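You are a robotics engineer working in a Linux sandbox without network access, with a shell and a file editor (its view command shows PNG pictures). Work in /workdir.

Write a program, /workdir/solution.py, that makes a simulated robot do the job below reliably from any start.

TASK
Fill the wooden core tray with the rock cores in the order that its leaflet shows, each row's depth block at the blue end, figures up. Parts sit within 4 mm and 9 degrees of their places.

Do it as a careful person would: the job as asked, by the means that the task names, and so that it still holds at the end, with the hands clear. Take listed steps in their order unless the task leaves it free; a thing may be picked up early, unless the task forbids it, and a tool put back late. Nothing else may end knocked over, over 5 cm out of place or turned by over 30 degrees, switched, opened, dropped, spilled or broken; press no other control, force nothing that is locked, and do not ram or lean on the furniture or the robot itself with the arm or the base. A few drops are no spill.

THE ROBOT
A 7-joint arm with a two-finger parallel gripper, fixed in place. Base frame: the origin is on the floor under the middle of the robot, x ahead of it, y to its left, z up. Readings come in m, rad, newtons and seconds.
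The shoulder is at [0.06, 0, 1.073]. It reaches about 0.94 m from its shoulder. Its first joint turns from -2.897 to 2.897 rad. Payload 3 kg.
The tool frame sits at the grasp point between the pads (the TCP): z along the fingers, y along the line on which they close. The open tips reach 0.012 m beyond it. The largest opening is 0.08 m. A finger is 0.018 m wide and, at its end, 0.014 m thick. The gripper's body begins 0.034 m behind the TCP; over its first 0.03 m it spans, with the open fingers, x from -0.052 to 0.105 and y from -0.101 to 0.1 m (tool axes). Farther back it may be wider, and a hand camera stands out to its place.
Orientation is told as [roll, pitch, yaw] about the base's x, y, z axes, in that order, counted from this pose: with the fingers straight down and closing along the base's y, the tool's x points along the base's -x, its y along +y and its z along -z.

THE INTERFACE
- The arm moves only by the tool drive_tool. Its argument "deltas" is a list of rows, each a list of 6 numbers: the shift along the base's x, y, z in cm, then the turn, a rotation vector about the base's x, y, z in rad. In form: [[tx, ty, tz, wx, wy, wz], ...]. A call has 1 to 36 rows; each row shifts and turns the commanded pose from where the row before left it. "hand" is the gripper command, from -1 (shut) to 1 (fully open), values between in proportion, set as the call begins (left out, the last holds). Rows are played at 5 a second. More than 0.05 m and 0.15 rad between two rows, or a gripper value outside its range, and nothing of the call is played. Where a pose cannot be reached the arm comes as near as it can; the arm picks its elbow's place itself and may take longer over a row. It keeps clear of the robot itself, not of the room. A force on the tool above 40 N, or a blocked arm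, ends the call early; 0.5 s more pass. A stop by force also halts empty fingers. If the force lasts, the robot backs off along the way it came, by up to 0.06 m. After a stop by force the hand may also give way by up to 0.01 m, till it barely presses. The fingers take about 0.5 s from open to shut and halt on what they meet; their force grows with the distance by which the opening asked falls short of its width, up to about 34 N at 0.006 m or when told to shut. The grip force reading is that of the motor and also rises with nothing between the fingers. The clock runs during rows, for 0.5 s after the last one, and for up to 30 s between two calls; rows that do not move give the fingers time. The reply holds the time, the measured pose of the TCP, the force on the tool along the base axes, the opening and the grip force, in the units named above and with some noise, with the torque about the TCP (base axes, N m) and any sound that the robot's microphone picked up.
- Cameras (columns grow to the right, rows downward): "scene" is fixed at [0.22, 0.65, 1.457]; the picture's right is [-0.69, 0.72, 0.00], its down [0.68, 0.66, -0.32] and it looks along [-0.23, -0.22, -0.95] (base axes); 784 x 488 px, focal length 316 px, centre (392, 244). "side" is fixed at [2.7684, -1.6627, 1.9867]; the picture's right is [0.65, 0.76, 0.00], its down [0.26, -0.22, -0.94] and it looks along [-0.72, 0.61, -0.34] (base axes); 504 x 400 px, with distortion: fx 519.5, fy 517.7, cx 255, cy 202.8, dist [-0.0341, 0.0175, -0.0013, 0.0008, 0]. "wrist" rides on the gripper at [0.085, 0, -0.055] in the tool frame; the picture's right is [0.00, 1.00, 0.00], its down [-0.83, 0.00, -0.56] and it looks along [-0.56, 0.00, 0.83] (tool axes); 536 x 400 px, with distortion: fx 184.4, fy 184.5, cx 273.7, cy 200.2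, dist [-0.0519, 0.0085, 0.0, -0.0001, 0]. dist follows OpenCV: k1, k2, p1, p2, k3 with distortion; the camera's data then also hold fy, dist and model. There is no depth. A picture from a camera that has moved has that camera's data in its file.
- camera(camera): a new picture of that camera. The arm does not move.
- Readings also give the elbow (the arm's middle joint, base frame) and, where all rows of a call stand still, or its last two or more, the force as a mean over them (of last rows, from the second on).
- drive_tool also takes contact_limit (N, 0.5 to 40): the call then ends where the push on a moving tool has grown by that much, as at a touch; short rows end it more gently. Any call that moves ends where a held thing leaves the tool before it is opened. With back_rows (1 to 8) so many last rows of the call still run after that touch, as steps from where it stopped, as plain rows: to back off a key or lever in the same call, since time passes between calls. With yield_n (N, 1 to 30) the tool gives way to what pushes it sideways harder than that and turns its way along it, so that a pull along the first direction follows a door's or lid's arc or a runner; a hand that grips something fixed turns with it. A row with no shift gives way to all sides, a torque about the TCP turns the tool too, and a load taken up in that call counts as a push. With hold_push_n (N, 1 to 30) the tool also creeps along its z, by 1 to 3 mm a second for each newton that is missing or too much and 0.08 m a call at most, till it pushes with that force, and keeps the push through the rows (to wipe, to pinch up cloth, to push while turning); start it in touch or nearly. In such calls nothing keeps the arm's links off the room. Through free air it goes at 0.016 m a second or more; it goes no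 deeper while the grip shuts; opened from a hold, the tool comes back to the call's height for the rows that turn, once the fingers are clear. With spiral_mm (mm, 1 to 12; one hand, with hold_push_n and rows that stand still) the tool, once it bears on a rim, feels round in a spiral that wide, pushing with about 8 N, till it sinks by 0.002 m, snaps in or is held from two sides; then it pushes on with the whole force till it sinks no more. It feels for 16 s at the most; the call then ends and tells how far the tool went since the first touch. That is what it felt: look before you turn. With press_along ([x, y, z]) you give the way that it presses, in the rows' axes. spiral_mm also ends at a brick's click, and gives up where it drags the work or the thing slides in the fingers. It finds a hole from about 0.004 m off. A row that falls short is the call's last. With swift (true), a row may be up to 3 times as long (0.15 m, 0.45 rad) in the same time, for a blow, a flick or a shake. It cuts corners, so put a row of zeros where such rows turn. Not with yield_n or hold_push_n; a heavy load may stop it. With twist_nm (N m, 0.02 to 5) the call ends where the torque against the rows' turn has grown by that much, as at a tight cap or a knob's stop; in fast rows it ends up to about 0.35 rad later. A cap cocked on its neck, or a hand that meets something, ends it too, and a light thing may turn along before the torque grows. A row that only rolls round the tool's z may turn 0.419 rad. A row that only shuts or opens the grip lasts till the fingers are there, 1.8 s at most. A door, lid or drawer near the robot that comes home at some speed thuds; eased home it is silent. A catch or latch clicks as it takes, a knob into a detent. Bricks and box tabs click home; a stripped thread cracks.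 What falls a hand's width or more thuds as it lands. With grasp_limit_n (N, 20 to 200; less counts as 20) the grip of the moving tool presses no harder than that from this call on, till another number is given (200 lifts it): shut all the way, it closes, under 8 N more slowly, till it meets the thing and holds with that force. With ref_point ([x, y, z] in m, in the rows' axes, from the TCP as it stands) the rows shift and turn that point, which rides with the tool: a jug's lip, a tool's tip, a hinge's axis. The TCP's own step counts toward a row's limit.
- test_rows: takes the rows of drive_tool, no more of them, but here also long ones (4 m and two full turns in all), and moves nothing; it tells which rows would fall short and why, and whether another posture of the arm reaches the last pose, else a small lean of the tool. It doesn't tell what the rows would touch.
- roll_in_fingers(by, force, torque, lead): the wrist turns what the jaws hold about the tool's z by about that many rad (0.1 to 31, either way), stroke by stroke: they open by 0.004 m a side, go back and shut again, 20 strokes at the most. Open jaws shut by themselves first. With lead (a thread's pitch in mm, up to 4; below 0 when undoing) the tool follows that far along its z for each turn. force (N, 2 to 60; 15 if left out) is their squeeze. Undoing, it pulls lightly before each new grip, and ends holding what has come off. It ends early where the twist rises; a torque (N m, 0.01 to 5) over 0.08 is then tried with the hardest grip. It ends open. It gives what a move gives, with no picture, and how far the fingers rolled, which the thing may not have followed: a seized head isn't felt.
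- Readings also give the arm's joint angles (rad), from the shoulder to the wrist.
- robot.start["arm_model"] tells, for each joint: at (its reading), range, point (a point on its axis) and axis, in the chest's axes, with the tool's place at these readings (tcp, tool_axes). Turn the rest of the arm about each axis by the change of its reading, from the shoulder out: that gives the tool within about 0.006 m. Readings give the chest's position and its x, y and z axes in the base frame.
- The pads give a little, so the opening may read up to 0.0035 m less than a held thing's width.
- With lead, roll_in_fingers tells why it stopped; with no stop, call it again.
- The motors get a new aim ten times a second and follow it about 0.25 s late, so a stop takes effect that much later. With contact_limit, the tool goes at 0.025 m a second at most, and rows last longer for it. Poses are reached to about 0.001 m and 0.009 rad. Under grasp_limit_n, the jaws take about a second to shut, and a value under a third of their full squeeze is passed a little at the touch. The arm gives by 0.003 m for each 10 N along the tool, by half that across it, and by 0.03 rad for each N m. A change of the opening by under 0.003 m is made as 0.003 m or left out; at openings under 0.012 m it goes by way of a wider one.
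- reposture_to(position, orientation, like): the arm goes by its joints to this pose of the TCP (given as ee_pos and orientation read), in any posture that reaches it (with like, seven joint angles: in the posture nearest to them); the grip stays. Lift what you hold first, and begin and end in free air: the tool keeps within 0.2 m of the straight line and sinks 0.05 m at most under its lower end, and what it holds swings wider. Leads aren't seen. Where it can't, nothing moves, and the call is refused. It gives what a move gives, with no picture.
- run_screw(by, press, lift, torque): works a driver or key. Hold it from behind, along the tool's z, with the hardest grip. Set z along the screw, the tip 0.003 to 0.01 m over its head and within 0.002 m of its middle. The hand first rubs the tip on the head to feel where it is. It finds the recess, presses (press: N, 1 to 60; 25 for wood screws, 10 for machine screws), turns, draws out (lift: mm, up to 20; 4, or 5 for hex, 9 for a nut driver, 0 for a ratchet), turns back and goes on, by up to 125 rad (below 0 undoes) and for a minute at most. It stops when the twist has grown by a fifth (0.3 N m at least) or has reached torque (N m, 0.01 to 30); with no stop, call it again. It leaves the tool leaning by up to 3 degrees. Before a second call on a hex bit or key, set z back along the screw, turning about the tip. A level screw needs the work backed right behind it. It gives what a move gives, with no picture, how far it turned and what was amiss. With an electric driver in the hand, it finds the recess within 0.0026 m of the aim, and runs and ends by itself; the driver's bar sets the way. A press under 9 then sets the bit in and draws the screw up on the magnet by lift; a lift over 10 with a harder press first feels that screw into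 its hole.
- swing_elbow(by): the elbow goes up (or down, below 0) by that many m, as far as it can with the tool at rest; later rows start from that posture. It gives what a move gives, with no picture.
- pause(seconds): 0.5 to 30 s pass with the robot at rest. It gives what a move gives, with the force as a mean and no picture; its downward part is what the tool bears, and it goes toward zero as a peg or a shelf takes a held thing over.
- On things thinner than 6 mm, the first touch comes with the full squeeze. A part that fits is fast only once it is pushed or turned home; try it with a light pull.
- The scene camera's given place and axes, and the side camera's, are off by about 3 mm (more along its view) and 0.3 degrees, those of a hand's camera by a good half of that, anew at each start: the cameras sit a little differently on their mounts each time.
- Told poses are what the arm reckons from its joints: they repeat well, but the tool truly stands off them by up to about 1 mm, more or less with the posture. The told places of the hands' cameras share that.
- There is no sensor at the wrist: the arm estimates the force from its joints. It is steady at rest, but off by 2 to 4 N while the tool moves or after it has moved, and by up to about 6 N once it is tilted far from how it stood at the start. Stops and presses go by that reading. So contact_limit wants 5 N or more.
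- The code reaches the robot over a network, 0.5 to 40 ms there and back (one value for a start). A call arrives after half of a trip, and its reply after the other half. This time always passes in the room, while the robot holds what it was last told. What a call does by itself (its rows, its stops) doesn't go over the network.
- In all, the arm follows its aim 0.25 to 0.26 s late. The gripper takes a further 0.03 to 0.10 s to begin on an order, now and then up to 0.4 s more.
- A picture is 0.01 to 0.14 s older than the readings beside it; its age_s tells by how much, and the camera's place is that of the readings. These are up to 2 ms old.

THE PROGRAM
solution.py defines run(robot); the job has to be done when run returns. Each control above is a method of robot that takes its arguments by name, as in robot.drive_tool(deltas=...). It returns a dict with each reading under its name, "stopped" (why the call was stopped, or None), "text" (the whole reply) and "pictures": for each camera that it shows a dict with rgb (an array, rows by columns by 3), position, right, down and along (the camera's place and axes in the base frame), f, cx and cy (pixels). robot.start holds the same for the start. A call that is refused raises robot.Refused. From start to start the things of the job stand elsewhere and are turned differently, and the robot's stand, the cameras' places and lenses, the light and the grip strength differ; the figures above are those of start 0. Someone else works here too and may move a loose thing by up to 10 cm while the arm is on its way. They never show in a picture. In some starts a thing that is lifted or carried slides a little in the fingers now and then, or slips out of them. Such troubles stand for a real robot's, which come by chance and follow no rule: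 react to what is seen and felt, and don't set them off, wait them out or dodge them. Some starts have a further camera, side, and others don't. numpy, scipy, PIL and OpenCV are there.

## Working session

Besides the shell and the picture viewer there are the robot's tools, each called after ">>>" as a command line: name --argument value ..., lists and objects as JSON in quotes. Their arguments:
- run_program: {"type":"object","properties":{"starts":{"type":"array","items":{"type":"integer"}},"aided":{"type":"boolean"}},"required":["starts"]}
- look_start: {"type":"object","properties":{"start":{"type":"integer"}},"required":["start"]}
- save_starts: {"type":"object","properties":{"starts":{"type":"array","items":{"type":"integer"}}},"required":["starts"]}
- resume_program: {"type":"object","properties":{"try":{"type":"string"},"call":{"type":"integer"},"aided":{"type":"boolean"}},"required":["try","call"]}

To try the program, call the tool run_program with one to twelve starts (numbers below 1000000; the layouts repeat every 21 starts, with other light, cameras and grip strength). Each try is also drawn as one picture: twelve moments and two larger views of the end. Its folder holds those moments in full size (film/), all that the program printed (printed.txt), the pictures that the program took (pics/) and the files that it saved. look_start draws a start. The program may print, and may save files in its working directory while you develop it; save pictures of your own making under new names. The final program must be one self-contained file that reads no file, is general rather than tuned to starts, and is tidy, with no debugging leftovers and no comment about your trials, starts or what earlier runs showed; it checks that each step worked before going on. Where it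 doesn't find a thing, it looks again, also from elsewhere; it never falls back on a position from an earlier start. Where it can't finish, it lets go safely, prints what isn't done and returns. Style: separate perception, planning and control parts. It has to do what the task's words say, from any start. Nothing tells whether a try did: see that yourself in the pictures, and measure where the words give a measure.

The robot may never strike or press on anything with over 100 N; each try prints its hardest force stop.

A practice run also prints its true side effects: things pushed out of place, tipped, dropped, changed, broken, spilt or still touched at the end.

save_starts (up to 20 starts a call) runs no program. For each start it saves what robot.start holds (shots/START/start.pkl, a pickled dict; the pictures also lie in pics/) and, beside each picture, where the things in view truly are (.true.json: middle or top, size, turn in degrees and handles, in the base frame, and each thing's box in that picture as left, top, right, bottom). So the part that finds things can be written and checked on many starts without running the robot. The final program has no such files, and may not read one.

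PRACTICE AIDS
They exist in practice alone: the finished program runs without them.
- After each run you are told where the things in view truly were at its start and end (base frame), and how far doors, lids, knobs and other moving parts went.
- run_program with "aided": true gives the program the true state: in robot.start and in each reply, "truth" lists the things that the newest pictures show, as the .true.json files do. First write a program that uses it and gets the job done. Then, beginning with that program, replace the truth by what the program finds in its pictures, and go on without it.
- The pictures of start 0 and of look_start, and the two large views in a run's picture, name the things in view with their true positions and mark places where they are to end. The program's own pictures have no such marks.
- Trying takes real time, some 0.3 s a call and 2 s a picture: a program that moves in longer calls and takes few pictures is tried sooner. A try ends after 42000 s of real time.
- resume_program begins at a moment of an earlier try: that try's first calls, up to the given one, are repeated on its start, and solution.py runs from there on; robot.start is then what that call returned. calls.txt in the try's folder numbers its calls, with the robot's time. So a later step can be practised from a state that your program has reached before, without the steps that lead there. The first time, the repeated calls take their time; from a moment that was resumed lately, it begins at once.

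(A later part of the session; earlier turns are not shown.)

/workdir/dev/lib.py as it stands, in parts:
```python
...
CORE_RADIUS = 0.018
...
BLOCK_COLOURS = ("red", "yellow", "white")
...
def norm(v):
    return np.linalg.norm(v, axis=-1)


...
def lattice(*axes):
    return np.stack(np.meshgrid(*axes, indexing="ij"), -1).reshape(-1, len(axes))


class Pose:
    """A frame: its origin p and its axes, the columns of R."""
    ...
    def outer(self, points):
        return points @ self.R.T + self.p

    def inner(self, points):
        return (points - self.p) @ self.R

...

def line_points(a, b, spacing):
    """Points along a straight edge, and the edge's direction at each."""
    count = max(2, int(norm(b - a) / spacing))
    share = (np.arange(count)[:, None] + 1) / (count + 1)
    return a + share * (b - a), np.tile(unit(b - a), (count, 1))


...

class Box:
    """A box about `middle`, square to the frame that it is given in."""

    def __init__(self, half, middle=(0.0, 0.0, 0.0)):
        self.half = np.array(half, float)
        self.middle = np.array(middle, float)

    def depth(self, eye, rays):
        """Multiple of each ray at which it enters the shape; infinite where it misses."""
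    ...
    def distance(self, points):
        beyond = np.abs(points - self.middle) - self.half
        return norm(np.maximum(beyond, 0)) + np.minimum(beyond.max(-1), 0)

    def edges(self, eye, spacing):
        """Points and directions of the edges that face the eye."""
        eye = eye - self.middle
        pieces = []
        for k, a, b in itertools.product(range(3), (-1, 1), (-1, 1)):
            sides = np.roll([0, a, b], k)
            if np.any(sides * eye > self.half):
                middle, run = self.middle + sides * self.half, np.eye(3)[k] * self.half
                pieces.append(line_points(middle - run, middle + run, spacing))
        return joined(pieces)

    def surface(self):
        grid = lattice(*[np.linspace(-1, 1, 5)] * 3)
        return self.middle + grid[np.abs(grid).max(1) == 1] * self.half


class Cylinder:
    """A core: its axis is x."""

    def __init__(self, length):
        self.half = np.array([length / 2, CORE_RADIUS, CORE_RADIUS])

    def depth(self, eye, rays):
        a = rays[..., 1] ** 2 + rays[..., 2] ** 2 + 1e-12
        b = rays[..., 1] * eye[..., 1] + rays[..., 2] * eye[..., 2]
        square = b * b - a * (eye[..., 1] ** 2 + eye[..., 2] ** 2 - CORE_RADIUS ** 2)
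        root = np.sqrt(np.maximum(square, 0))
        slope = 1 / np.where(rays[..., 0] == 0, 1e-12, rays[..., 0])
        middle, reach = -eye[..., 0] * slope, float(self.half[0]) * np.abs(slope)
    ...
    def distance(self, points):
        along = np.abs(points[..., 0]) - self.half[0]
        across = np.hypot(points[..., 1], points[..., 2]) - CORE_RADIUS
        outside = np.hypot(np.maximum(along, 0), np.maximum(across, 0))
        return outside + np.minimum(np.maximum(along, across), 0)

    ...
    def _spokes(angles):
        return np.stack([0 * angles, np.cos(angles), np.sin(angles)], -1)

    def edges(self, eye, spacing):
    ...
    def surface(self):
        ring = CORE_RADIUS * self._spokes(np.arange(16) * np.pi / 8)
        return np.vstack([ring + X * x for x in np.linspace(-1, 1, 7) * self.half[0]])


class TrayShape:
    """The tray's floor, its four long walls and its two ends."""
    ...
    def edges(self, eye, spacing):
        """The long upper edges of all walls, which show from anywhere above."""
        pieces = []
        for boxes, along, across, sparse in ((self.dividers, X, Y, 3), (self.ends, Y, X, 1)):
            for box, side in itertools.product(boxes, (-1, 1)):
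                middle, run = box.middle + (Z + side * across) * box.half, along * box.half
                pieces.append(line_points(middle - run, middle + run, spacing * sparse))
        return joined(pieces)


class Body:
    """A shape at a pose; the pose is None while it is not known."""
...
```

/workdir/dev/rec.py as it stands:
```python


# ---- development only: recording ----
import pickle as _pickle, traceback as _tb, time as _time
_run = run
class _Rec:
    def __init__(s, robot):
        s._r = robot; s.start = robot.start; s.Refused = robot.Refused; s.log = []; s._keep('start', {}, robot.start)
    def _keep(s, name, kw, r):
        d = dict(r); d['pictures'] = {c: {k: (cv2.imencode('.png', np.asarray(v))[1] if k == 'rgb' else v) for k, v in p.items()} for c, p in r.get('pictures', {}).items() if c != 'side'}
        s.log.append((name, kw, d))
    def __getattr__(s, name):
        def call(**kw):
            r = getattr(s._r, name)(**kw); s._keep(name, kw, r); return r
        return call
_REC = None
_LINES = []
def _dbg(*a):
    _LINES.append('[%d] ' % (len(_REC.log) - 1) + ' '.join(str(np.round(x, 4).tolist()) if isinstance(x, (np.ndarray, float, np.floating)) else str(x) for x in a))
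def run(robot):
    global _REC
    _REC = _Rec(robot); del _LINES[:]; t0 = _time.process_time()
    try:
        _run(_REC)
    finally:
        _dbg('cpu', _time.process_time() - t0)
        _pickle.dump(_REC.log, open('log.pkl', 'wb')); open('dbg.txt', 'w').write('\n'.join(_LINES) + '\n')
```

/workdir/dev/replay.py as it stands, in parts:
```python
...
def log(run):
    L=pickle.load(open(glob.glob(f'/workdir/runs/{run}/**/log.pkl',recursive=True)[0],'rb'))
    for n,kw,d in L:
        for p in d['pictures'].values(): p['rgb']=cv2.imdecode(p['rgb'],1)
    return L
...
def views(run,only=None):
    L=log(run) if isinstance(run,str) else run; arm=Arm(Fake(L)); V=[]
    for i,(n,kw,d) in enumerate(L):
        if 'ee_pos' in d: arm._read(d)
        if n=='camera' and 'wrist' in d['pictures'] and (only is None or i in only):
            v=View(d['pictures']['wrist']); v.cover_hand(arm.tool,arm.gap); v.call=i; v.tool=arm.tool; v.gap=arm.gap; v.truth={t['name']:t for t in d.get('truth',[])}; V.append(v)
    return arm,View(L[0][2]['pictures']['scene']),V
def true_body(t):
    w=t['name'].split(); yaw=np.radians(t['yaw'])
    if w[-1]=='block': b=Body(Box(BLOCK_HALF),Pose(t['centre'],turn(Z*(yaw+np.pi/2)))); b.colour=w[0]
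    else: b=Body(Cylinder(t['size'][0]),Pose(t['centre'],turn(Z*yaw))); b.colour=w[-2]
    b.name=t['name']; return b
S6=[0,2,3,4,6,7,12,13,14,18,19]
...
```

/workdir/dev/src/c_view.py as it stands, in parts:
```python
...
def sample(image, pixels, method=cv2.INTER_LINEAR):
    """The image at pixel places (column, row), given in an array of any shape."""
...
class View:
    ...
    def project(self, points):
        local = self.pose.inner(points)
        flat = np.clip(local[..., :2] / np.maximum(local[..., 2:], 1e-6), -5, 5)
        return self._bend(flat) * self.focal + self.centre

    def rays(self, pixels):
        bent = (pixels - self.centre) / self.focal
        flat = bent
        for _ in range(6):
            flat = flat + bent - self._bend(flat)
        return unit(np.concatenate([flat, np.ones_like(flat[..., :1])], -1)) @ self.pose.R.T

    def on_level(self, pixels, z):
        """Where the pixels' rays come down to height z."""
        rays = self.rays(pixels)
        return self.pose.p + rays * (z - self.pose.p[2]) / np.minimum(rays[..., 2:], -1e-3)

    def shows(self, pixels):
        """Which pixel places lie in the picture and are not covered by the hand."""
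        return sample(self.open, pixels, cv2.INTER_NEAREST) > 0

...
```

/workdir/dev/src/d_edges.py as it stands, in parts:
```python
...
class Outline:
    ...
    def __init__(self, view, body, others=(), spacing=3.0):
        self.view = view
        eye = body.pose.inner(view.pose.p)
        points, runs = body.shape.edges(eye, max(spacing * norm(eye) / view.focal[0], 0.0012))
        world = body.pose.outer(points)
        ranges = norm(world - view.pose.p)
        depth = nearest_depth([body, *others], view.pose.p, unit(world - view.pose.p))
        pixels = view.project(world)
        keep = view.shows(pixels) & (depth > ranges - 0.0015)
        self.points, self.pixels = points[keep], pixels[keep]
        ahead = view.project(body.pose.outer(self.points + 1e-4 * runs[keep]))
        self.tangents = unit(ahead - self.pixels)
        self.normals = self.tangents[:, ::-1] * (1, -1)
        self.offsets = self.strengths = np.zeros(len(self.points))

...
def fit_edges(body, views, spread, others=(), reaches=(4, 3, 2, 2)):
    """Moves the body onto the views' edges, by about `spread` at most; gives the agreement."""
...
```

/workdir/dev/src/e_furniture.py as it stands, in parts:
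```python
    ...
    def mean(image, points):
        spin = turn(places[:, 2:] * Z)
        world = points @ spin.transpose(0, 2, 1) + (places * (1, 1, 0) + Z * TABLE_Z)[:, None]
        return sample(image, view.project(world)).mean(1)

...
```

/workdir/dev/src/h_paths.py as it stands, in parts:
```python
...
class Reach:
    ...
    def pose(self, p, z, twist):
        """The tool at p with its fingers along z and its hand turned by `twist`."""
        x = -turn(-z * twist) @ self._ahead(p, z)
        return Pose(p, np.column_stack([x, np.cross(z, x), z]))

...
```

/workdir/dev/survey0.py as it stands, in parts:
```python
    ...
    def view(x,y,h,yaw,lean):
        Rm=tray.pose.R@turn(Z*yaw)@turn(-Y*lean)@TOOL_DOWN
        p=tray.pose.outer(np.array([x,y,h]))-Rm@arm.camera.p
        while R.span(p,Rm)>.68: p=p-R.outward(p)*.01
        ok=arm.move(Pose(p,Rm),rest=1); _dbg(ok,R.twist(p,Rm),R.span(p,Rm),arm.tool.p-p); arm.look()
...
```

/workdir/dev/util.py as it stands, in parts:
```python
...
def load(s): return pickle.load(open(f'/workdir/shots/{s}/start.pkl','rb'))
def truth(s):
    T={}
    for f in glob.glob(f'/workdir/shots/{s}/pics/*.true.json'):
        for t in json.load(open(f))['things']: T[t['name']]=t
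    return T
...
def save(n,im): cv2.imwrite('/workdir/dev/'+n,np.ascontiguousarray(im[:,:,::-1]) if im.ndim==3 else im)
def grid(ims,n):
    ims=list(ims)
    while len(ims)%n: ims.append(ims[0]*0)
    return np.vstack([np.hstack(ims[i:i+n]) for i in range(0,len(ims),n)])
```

```bash
cd /workdir/dev && cat > build.sh <<'E'
#!/bin/bash
# usage: build.sh [final]
cd /workdir/dev
cat src/*.py > lib.py
if [ "$1" = final ]; then cp lib.py ../solution.py; else cat lib.py rec.py > ../solution.py; fi
E
chmod +x build.sh; cat > t1.py <<'E'
from replay import *
ims=[]
arm,sc,V=views('006_start13')
util.save('t.png',util.grid([v.rgb.astype(np.uint8) for v in V],3))
util.save('l.png',sc.rgb.astype(np.uint8))
E
python t1.py; cat leaf0.py
```

```text
from replay import *
from scipy.optimize import least_squares
C={1:[(417,37),(620,9),(580,158),(423,186)],2:[(218,199),(321,58),(384,165),(325,278)],8:[(185,309),(274,110),(357,188),(318,338)],10:[(302,112),(441,58),(470,171),(361,240)],7:[(263,138),(367,181),(333,289),(243,229)],11:[(584,100),(670,207),(549,296),(504,182)]}
def cor(x):
    R=turn(Z*x[2])@turn(X*(np.pi/2-x[3])); P=Pose([x[0],x[1],.743],R)
    return P,P.outer(np.array([[-x[4]/2,x[5],0],[x[4]/2,x[5],0],[x[4]/2,0,0],[-x[4]/2,0,0]]))
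ims=[]
for s,c in C.items():
    v=View(util.load(s)['pictures']['scene']); t=find_tray(v); p=t.outer(Y*.2)
    r=least_squares(lambda x:(v.project(cor(x)[1])-c).ravel(),[p[0],p[1],bearing(t.R[:,0]),.4,.4,.3])
    P=cor(r.x)[0]
    print(s,t.inner(P.p).round(3),np.degrees([r.x[2]-bearing(t.R[:,0]),r.x[3]]).round(1),r.x[4:].round(4),abs(r.fun).max().round(1))
for s,c in {0:[(556,242),(8,252)],1:[(197,163),(191,485)],4:[(121,250),(401,486)],7:[(63,230),(531,342)],8:[(311,65),(506,76)],20:[(521,142),(668,431)]}.items():
    v=View(util.load(s)['pictures']['scene']); t=find_tray(v); print(s,t.inner(v.on_level(np.array(c,float),.74))[:,:2].round(3).tolist())
cal=pickle.load(open('cal6.pkl','rb'))
arm,sc,V=views('006_start12');tp,tR,mp,mR=cal[12]
util.save('t.png',util.grid([v.rgb.astype(np.uint8) for v in V],3))
```

View /workdir/dev/t.png

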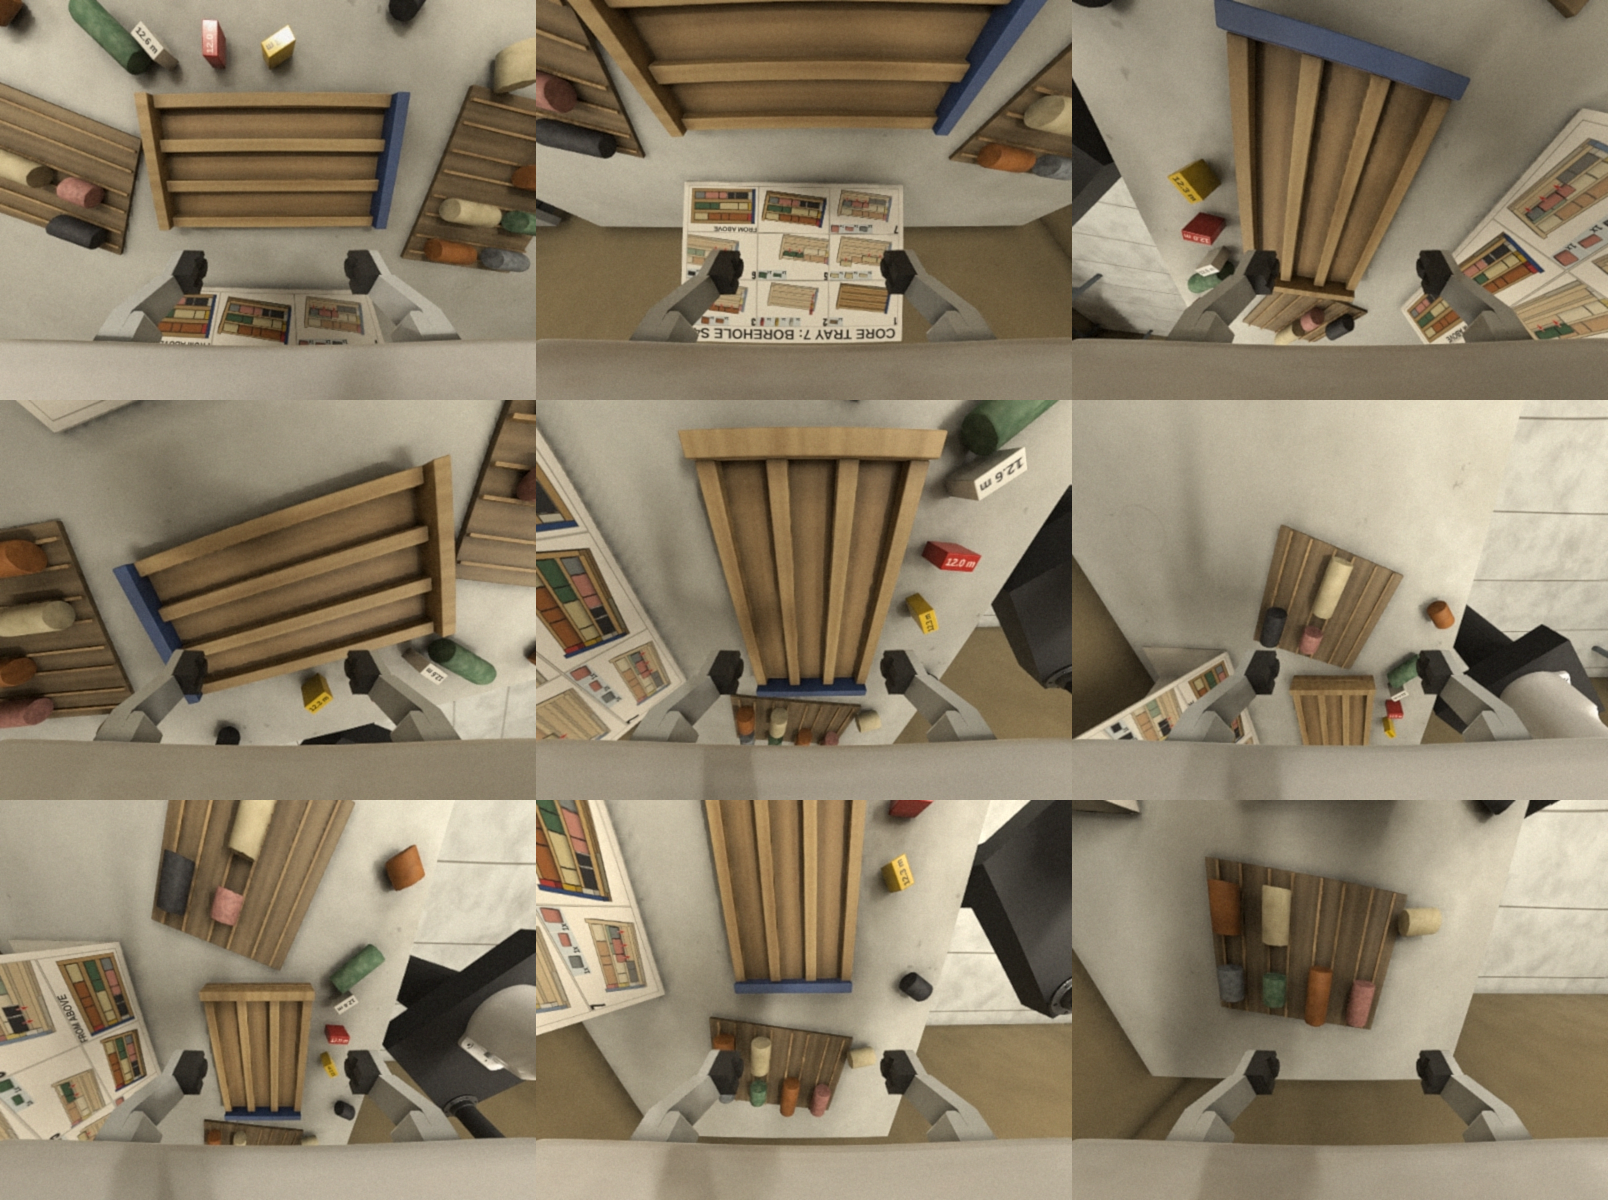

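View /workdir/dev/l.png

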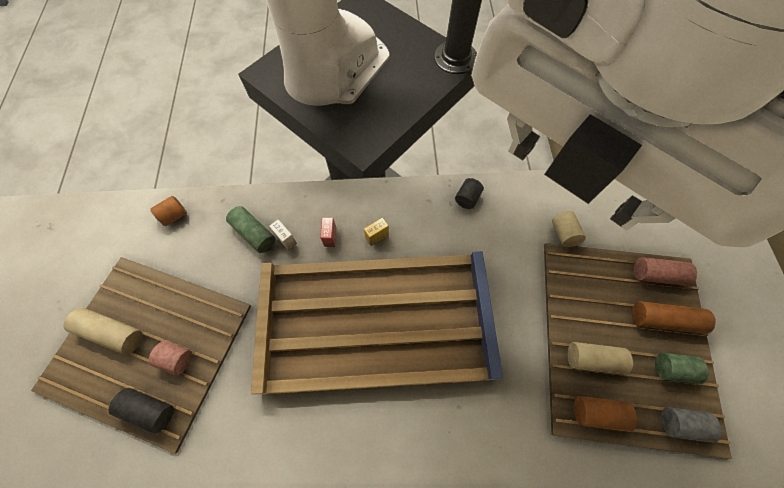

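```bash
cd /workdir/dev && cat >> replay.py <<'E'
def survey(s):
    cal=pickle.load(open('/workdir/dev/cal6.pkl','rb')); TB=pickle.load(open('/workdir/dev/tb6.pkl','rb'))
    arm,sc,V=views(f'006_start{s}')
    tp,tR,mp,mR=cal[s]; tray=Body(TrayShape(),Pose(tp,tR))
    for v in V: v.pose=v.told@Pose(mp,mR)
    B=[true_body(t) for t in util.truth(s).values() if t['name'].split()[-1] in('core','block')]
    for b in B: b.pose=Pose(*TB[s][b.name])
    return arm,sc,V,tray,B
E
cat > t1.py <<'E'
from replay import *
ims=[]
for s in S6:
    arm,sc,V,tray,B=survey(s)
    b=[b for b in B if b.colour=='white'][0]
    vs=[v for v in V if v.shows(v.project(b.pose.outer(b.shape.surface()))).mean()>.9][:5]
    for k in range(5):
        if k<len(vs):
            v=vs[k]; g=b.pose.p+lattice(np.linspace(-.07,.07,140),np.linspace(-.07,.07,140),[.019]).reshape(140,140,3)
            ims.append(np.clip(sample(v.rgb,v.project(g),cv2.INTER_CUBIC),0,255).astype(np.uint8))
        else: ims.append(np.zeros((140,140,3),np.uint8))
util.save('t.png',util.grid(ims,10))
E
python t1.py
```

```text
(no output)
```

View /workdir/dev/t.png

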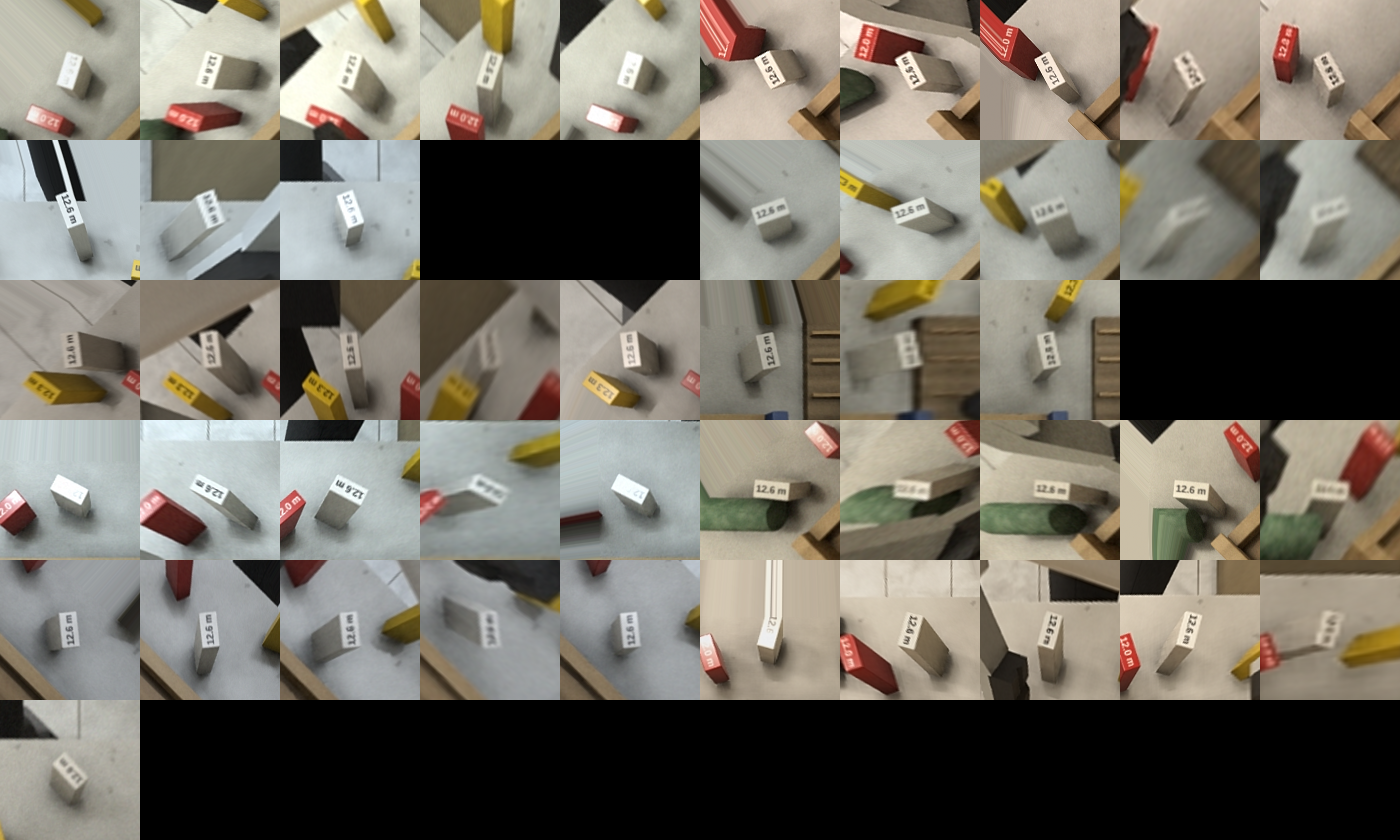

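```bash
cd /workdir/dev && cat > colours.py <<'E'
from replay import *
def chroma(rgb):
    l=np.log(rgb+1); return np.stack([l[...,0]-l[...,1],l[...,2]-l[...,1]],-1)
def table_tint(views,tray):
    ring=lattice(np.arange(-.3,.3,.004),np.arange(-.2,.2,.004),[0]); ring=tray.pose.outer(ring[tray.shape.distance(ring)>.02])
    rgb=[]
    for v in views:
        px=v.project(ring); rgb.append(sample(cv2.GaussianBlur(v.rgb,(0,0),.8),px[v.shows(px)]))
    rgb=np.vstack(rgb); rgb=rgb[rgb[:,2]>np.median(rgb[:,2])]
    return np.median(rgb/rgb[:,1:2],0)
D={}
for s in S6:
    arm,sc,V,tray,B=survey(s)
    tint=table_tint(V[:5],tray); W=[]
    for v in V:
        px=lattice(np.arange(400),np.arange(536))[:,::-1].reshape(400,536,2).astype(float)
        r=v.rays(px); g=tray.pose.inner(v.on_level(px,.74))
        dep=np.array([b.depth(v.pose.p,r) for b in B+[tray]]); lab=np.where(np.isfinite(dep.min(0)),dep.argmin(0),-1)
        ontab=(abs(g[...,0]+.05)<.58)&(g[...,1]>-.24)&(g[...,1]<.12)&(v.open>0)
        rgb=cv2.GaussianBlur(v.rgb,(0,0),.8)/tint
        grey=rgb[(v.open>0)&(np.ptp(rgb,axis=-1)<.08*rgb[...,1])&(rgb[...,1]>np.median(rgb[...,1])*.8)]
        w=np.median(grey); W.append(w)
        for i,b in enumerate(B):
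            m=cv2.erode(((lab==i)&(v.open>0)).astype(np.uint8),np.ones((4,4)))>0
            x=rgb[m]/w
            if len(x)>400: x=x[np.random.choice(len(x),400,False)]
            D.setdefault(b.colour,[]).append(x)
        m=(cv2.erode(((lab==-1)|(lab==len(B))).astype(np.uint8),np.ones((5,5)))>0)&ontab
        D.setdefault('bg',[]).append((rgb[m]/w)[::23])
    print(s,tint.round(3),np.round(W))
pickle.dump({k:np.vstack(v) for k,v in D.items()},open('col.pkl','wb'))
E
python colours.py; cat > colfit.py <<'E'
import pickle,numpy as np,sys
D=pickle.load(open('col.pkl','rb'))
def feat(x):
    l=np.log(x+.05); return np.stack([l.mean(-1),l[...,0]-l[...,1],l[...,1]-l[...,2]],-1)
F={k:feat(v) for k,v in D.items()}
NU=8
def ll(x,m,C):
    d=x-m; q=np.einsum('ni,ij,nj->n',d,np.linalg.inv(C),d); return -.5*np.linalg.slogdet(C)[1]-(NU+3)/2*np.log1p(q/NU),q
def em(x,M):
    M=np.array(M,float); C=[np.diag([.3,.05,.05])**2]*len(M); w=np.ones(len(M))/len(M)
    for it in range(30):
        L,Q=map(np.array,zip(*[ll(x,m,c) for m,c in zip(M,C)])); P=np.exp(L)*w[:,None]; P/=P.sum(0)+.01
        U=P*(NU+3)/(NU+Q); w=P.mean(1); M=(U@x)/U.sum(1)[:,None]; C=[((x-m).T*u)@(x-m)/p.sum()+np.eye(3)*1e-4 for m,u,p in zip(M,U,P)]
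    return list(zip(w,M,C))
G={}
for k,x in F.items():
    G[k]=em(x,[[0,0,0],[-.5,.02,.05],[-.5,.25,.4],[-1.3,.2,.3],[-.8,-.2,-.35]] if k=='bg' else [np.median(x,0)])
    for w,m,C in G[k]:
        sl=C[0,1:]/C[0,0]; Rs=C[1:,1:]-np.outer(sl,sl)*C[0,0]; sd=np.sqrt(np.diag(Rs))
        print('%-10s w%.2f'%(k,w),m.round(3),'sdL %.2f'%C[0,0]**.5,'slope',sl.round(3),'sd',sd.round(3),'rho %.2f'%(Rs[0,1]/sd.prod()))
names=[k for k in G if k!='white']
for k,x in F.items():
    P=np.array([sum(w*np.exp(ll(x,m,C)[0]) for w,m,C in G[n])*(6 if n=='bg' else 1) for n in names]); P/=P.sum(0)+.05
    print('%-10s'%k,' '.join('%s %.2f'%(n[:4],p) for n,p in zip(names,P.mean(1)) if p>.005))
E
python colfit.py
```

```text
0 [1.001 1.    0.917] [182. 217. 189. 211. 179. 218. 225. 187. 182.]
2 [1.077 1.    0.91 ] [172. 163. 160. 163. 172. 188. 185. 168. 153.]
3 [0.946 1.    1.014] [194. 201. 192. 187. 185. 213. 195. 188. 169.]
4 [0.984 1.    0.951] [167. 179. 178. 148. 172. 184. 184. 171. 151.]
6 [1.048 1.    0.93 ] [137. 154. 135. 145. 140. 146. 163. 147. 122.]
7 [1.018 1.    0.916] [133. 156. 132. 157. 151. 172. 157. 156. 129.]
12 [0.946 1.    0.995] [176. 165. 175. 160. 198. 194. 180. 163. 132.]
13 [1.054 1.    0.867] [156. 149. 145. 145. 159. 185. 174. 178. 155.]
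14 [0.976 1.    1.013] [152. 174. 154. 150. 155. 166. 175. 157. 133.]
18 [1.074 1.    0.886] [165. 145. 168. 156. 177. 177. 193. 155. 138.]
19 [1.016 1.    0.937] [158. 164. 161. 150. 161. 200. 181. 174. 147.]
red        w1.00 [-0.763  0.652  0.053] sdL 0.47 slope [-0.31  -0.084] sd [0.14  0.025] rho 0.27
sandstone  w1.00 [-0.805  0.386  0.445] sdL 0.27 slope [-0.029 -0.094] sd [0.026 0.048] rho 0.72
limestone  w1.00 [-0.193  0.066  0.173] sdL 0.28 slope [-0.063 -0.098] sd [0.016 0.021] rho 0.40
yellow     w1.00 [-0.616  0.169  0.901] sdL 0.34 slope [-0.073 -0.219] sd [0.021 0.223] rho 0.54
schist     w1.00 [-0.675 -0.184  0.18 ] sdL 0.28 slope [-0.033 -0.082] sd [0.03  0.021] rho -0.27
white      w1.00 [-0.151  0.023  0.036] sdL 0.33 slope [-0.052 -0.116] sd [0.018 0.023] rho 0.52
basalt     w1.00 [-1.126  0.014 -0.021] sdL 0.30 slope [-0.051 -0.094] sd [0.021 0.028] rho 0.41
granite    w1.00 [-0.479  0.307  0.054] sdL 0.36 slope [-0.083 -0.113] sd [0.022 0.022] rho 0.19
gneiss     w1.00 [-0.564 -0.024 -0.042] sdL 0.23 slope [-0.029 -0.041] sd [0.016 0.018] rho 0.36
bg         w0.38 [0.031 0.001 0.001] sdL 0.16 slope [-0.027 -0.056] sd [0.012 0.013] rho 0.11
bg         w0.03 [-0.612  0.027  0.046] sdL 0.24 slope [-0.04 -0.08] sd [0.024 0.04 ] rho 0.68
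bg         w0.25 [-0.337  0.158  0.247] sdL 0.16 slope [-0.089 -0.064] sd [0.016 0.028] rho 0.43
bg         w0.31 [-0.654  0.147  0.216] sdL 0.31 slope [-0.083 -0.157] sd [0.03  0.057] rho 0.83
bg         w0.03 [-0.696 -0.139 -0.321] sdL 0.28 slope [0.059 0.097] sd [0.04  0.047] rho 0.85
red        red 0.92 gran 0.06 bg 0.01
sandstone  sand 0.99 bg 0.01
limestone  lime 0.91 bg 0.09
yellow     lime 0.01 yell 0.98 bg 0.01
schist     schi 1.00
white      lime 0.01 gnei 0.02 bg 0.97
basalt     basa 0.81 gnei 0.17 bg 0.02
granite    red 0.03 gran 0.97
gneiss     basa 0.13 gnei 0.85 bg 0.02
bg         lime 0.01 basa 0.01 bg 0.98
```

```bash
cd /workdir/dev && python - <<'E'
import re
p='src/b_geometry.py'; s=open(p).read()
a=s.index('def line_points'); b=s.index('class Box:')
s=s[:a]+'''def dot(a, b):
    return np.sum(a * b, -1)


def spread_along(half, spacing):
    """A column of evenly spaced places between -half and half."""
    return np.linspace(-half, half, max(2, int(2 * half / spacing)) + 2)[1:-1, None]


def joined(pieces):
    """Joins pieces of outline, each given as points, their directions and a count of faces."""
    batch = np.broadcast_shapes(*[np.shape(column)[:-2] for piece in pieces for column in piece])
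    pieces = [np.broadcast_arrays(*piece, np.zeros(batch + (1, 3)))[:3] for piece in pieces]
    points, runs, faces = [np.concatenate(column, -2) for column in zip(*pieces)]
    return points, runs, faces[..., 0]


'''+s[b:]
a=s.index('    def edges(self, eye, spacing):\n        """Points and directions'); b=s.index('    def surface(self):\n        grid')
s=s[:a]+'''    def edges(self, eye, spacing):
        """Points on the edges, their directions, and how many faces next to them the eye sees."""
        eye = (eye - self.middle)[..., None, None, :]
        pieces = []
        for k, a, b in itertools.product(range(3), (-1, 1), (-1, 1)):
            sides, run = np.roll([0, a, b], k), np.eye(3)[k]
            points = self.middle + sides * self.half + run * spread_along(self.half[k], spacing)
            pieces.append((points, run, np.sum(sides * eye > self.half, -1)))
        return joined(pieces)

    def extent(self, way):
        """How far the shape reaches from its middle in a direction."""
        return np.abs(way) @ self.half

'''+s[b:]
a=s.index('    def edges(self, eye, spacing):\n        run = X'); b=s.index('    def surface(self):\n        ring')
s=s[:a]+'''    def edges(self, eye, spacing):
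        half, radius = self.half[:2] - self.ROUGHNESS
        eye = eye[..., None, :]
        spokes = self._spokes(np.arange(0, 2 * np.pi, spacing / radius))
        in_front = (dot(spokes, eye) > radius)[..., None].astype(int)
        pieces = [(end * half * X + radius * spokes, np.cross(X, spokes), in_front + (end * eye[..., :1] > half))
                  for end in (-1, 1)]
        grazing = np.arccos(radius / np.maximum(norm(eye[..., 1:]), radius))
        for side in (-1, 1):
            flank = radius * self._spokes(np.arctan2(eye[..., 2], eye[..., 1]) + side * grazing)
            pieces.append((flank + X * spread_along(half, spacing), X, 1))
        return joined(pieces)

    def extent(self, way):
        return np.abs(way[..., 0]) * self.half[0] + norm(way[..., 1:]) * CORE_RADIUS

'''+s[b:]
s=s.replace('''    """A core: its axis is x."""
''','''    """A core: its axis is x."""

    ROUGHNESS = (0.0008, 0.0003)  # by which its broken ends and its side look smaller than they are
''')
s=s.replace('''                middle, run = box.middle + (Z + side * across) * box.half, along * box.half
                pieces.append(line_points(middle - run, middle + run, spacing * sparse))
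''','''                middle = box.middle + (Z + side * across) * box.half
                pieces.append((middle + along * spread_along(along @ box.half, spacing * sparse), along, 1))
''')
open(p,'w').write(s)
p='src/d_edges.py'; s=open(p).read()
s=s.replace("points, runs = body.shape.edges","points, runs, faces = body.shape.edges").replace("keep = view.shows(pixels) & (depth","keep = (faces > 0) & view.shows(pixels) & (depth")
open(p,'w').write(s)
E
./build.sh; cat > t1.py <<'E'
from replay import *
import lib
res={}
for s in S6[:6]:
    arm,sc,V,tray,B=survey(s)
    for b in B:
        if b.colour in BLOCK_COLOURS: continue
        vs=sorted([v for v in V if v.shows(v.project(b.pose.outer(b.shape.surface()))).mean()>.7],key=lambda v:norm(v.pose.p-b.pose.p))[:4]
        if len(vs)<3: continue
        p0=b.pose
        for r in [(0,0),(.0004,.0002),(.0008,.0002),(.0012,.0002),(.0008,0),(.0008,.0004),(.0008,.0006)]:
            Cylinder.ROUGHNESS=r; b.pose=p0
            a=fit_edges(b,vs,np.array([.002,.002,.002,0,.2,.05]),[c for c in B if c is not b]+[tray],reaches=(3,2))
            res.setdefault(r,[]).append(np.r_[a,p0.inner(b.pose.p)*1000])
for r,x in res.items(): print(r,np.mean(x,0).round(3),np.std(x,0).round(2),np.min(x,0)[0].round(2))
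E
python t1.py
```

```text
(0, 0) [ 0.773 -0.337 -0.088 -0.689] [0.06 0.71 0.61 0.73] 0.59
(0.0004, 0.0002) [ 0.794 -0.252 -0.035 -0.727] [0.11 0.72 0.61 0.58] 0.49
(0.0008, 0.0002) [ 0.835 -0.181 -0.029 -0.658] [0.09 0.66 0.64 0.59] 0.59
(0.0012, 0.0002) [ 0.81  -0.059 -0.022 -0.592] [0.08 0.62 0.57 0.59] 0.62
(0.0008, 0) [ 0.841 -0.113 -0.038 -0.589] [0.07 0.67 0.61 0.71] 0.64
(0.0008, 0.0004) [ 0.854 -0.161 -0.048 -0.49 ] [0.07 0.65 0.58 0.57] 0.66
(0.0008, 0.0006) [ 0.871 -0.143 -0.037 -0.344] [0.07 0.63 0.55 0.56] 0.69
```

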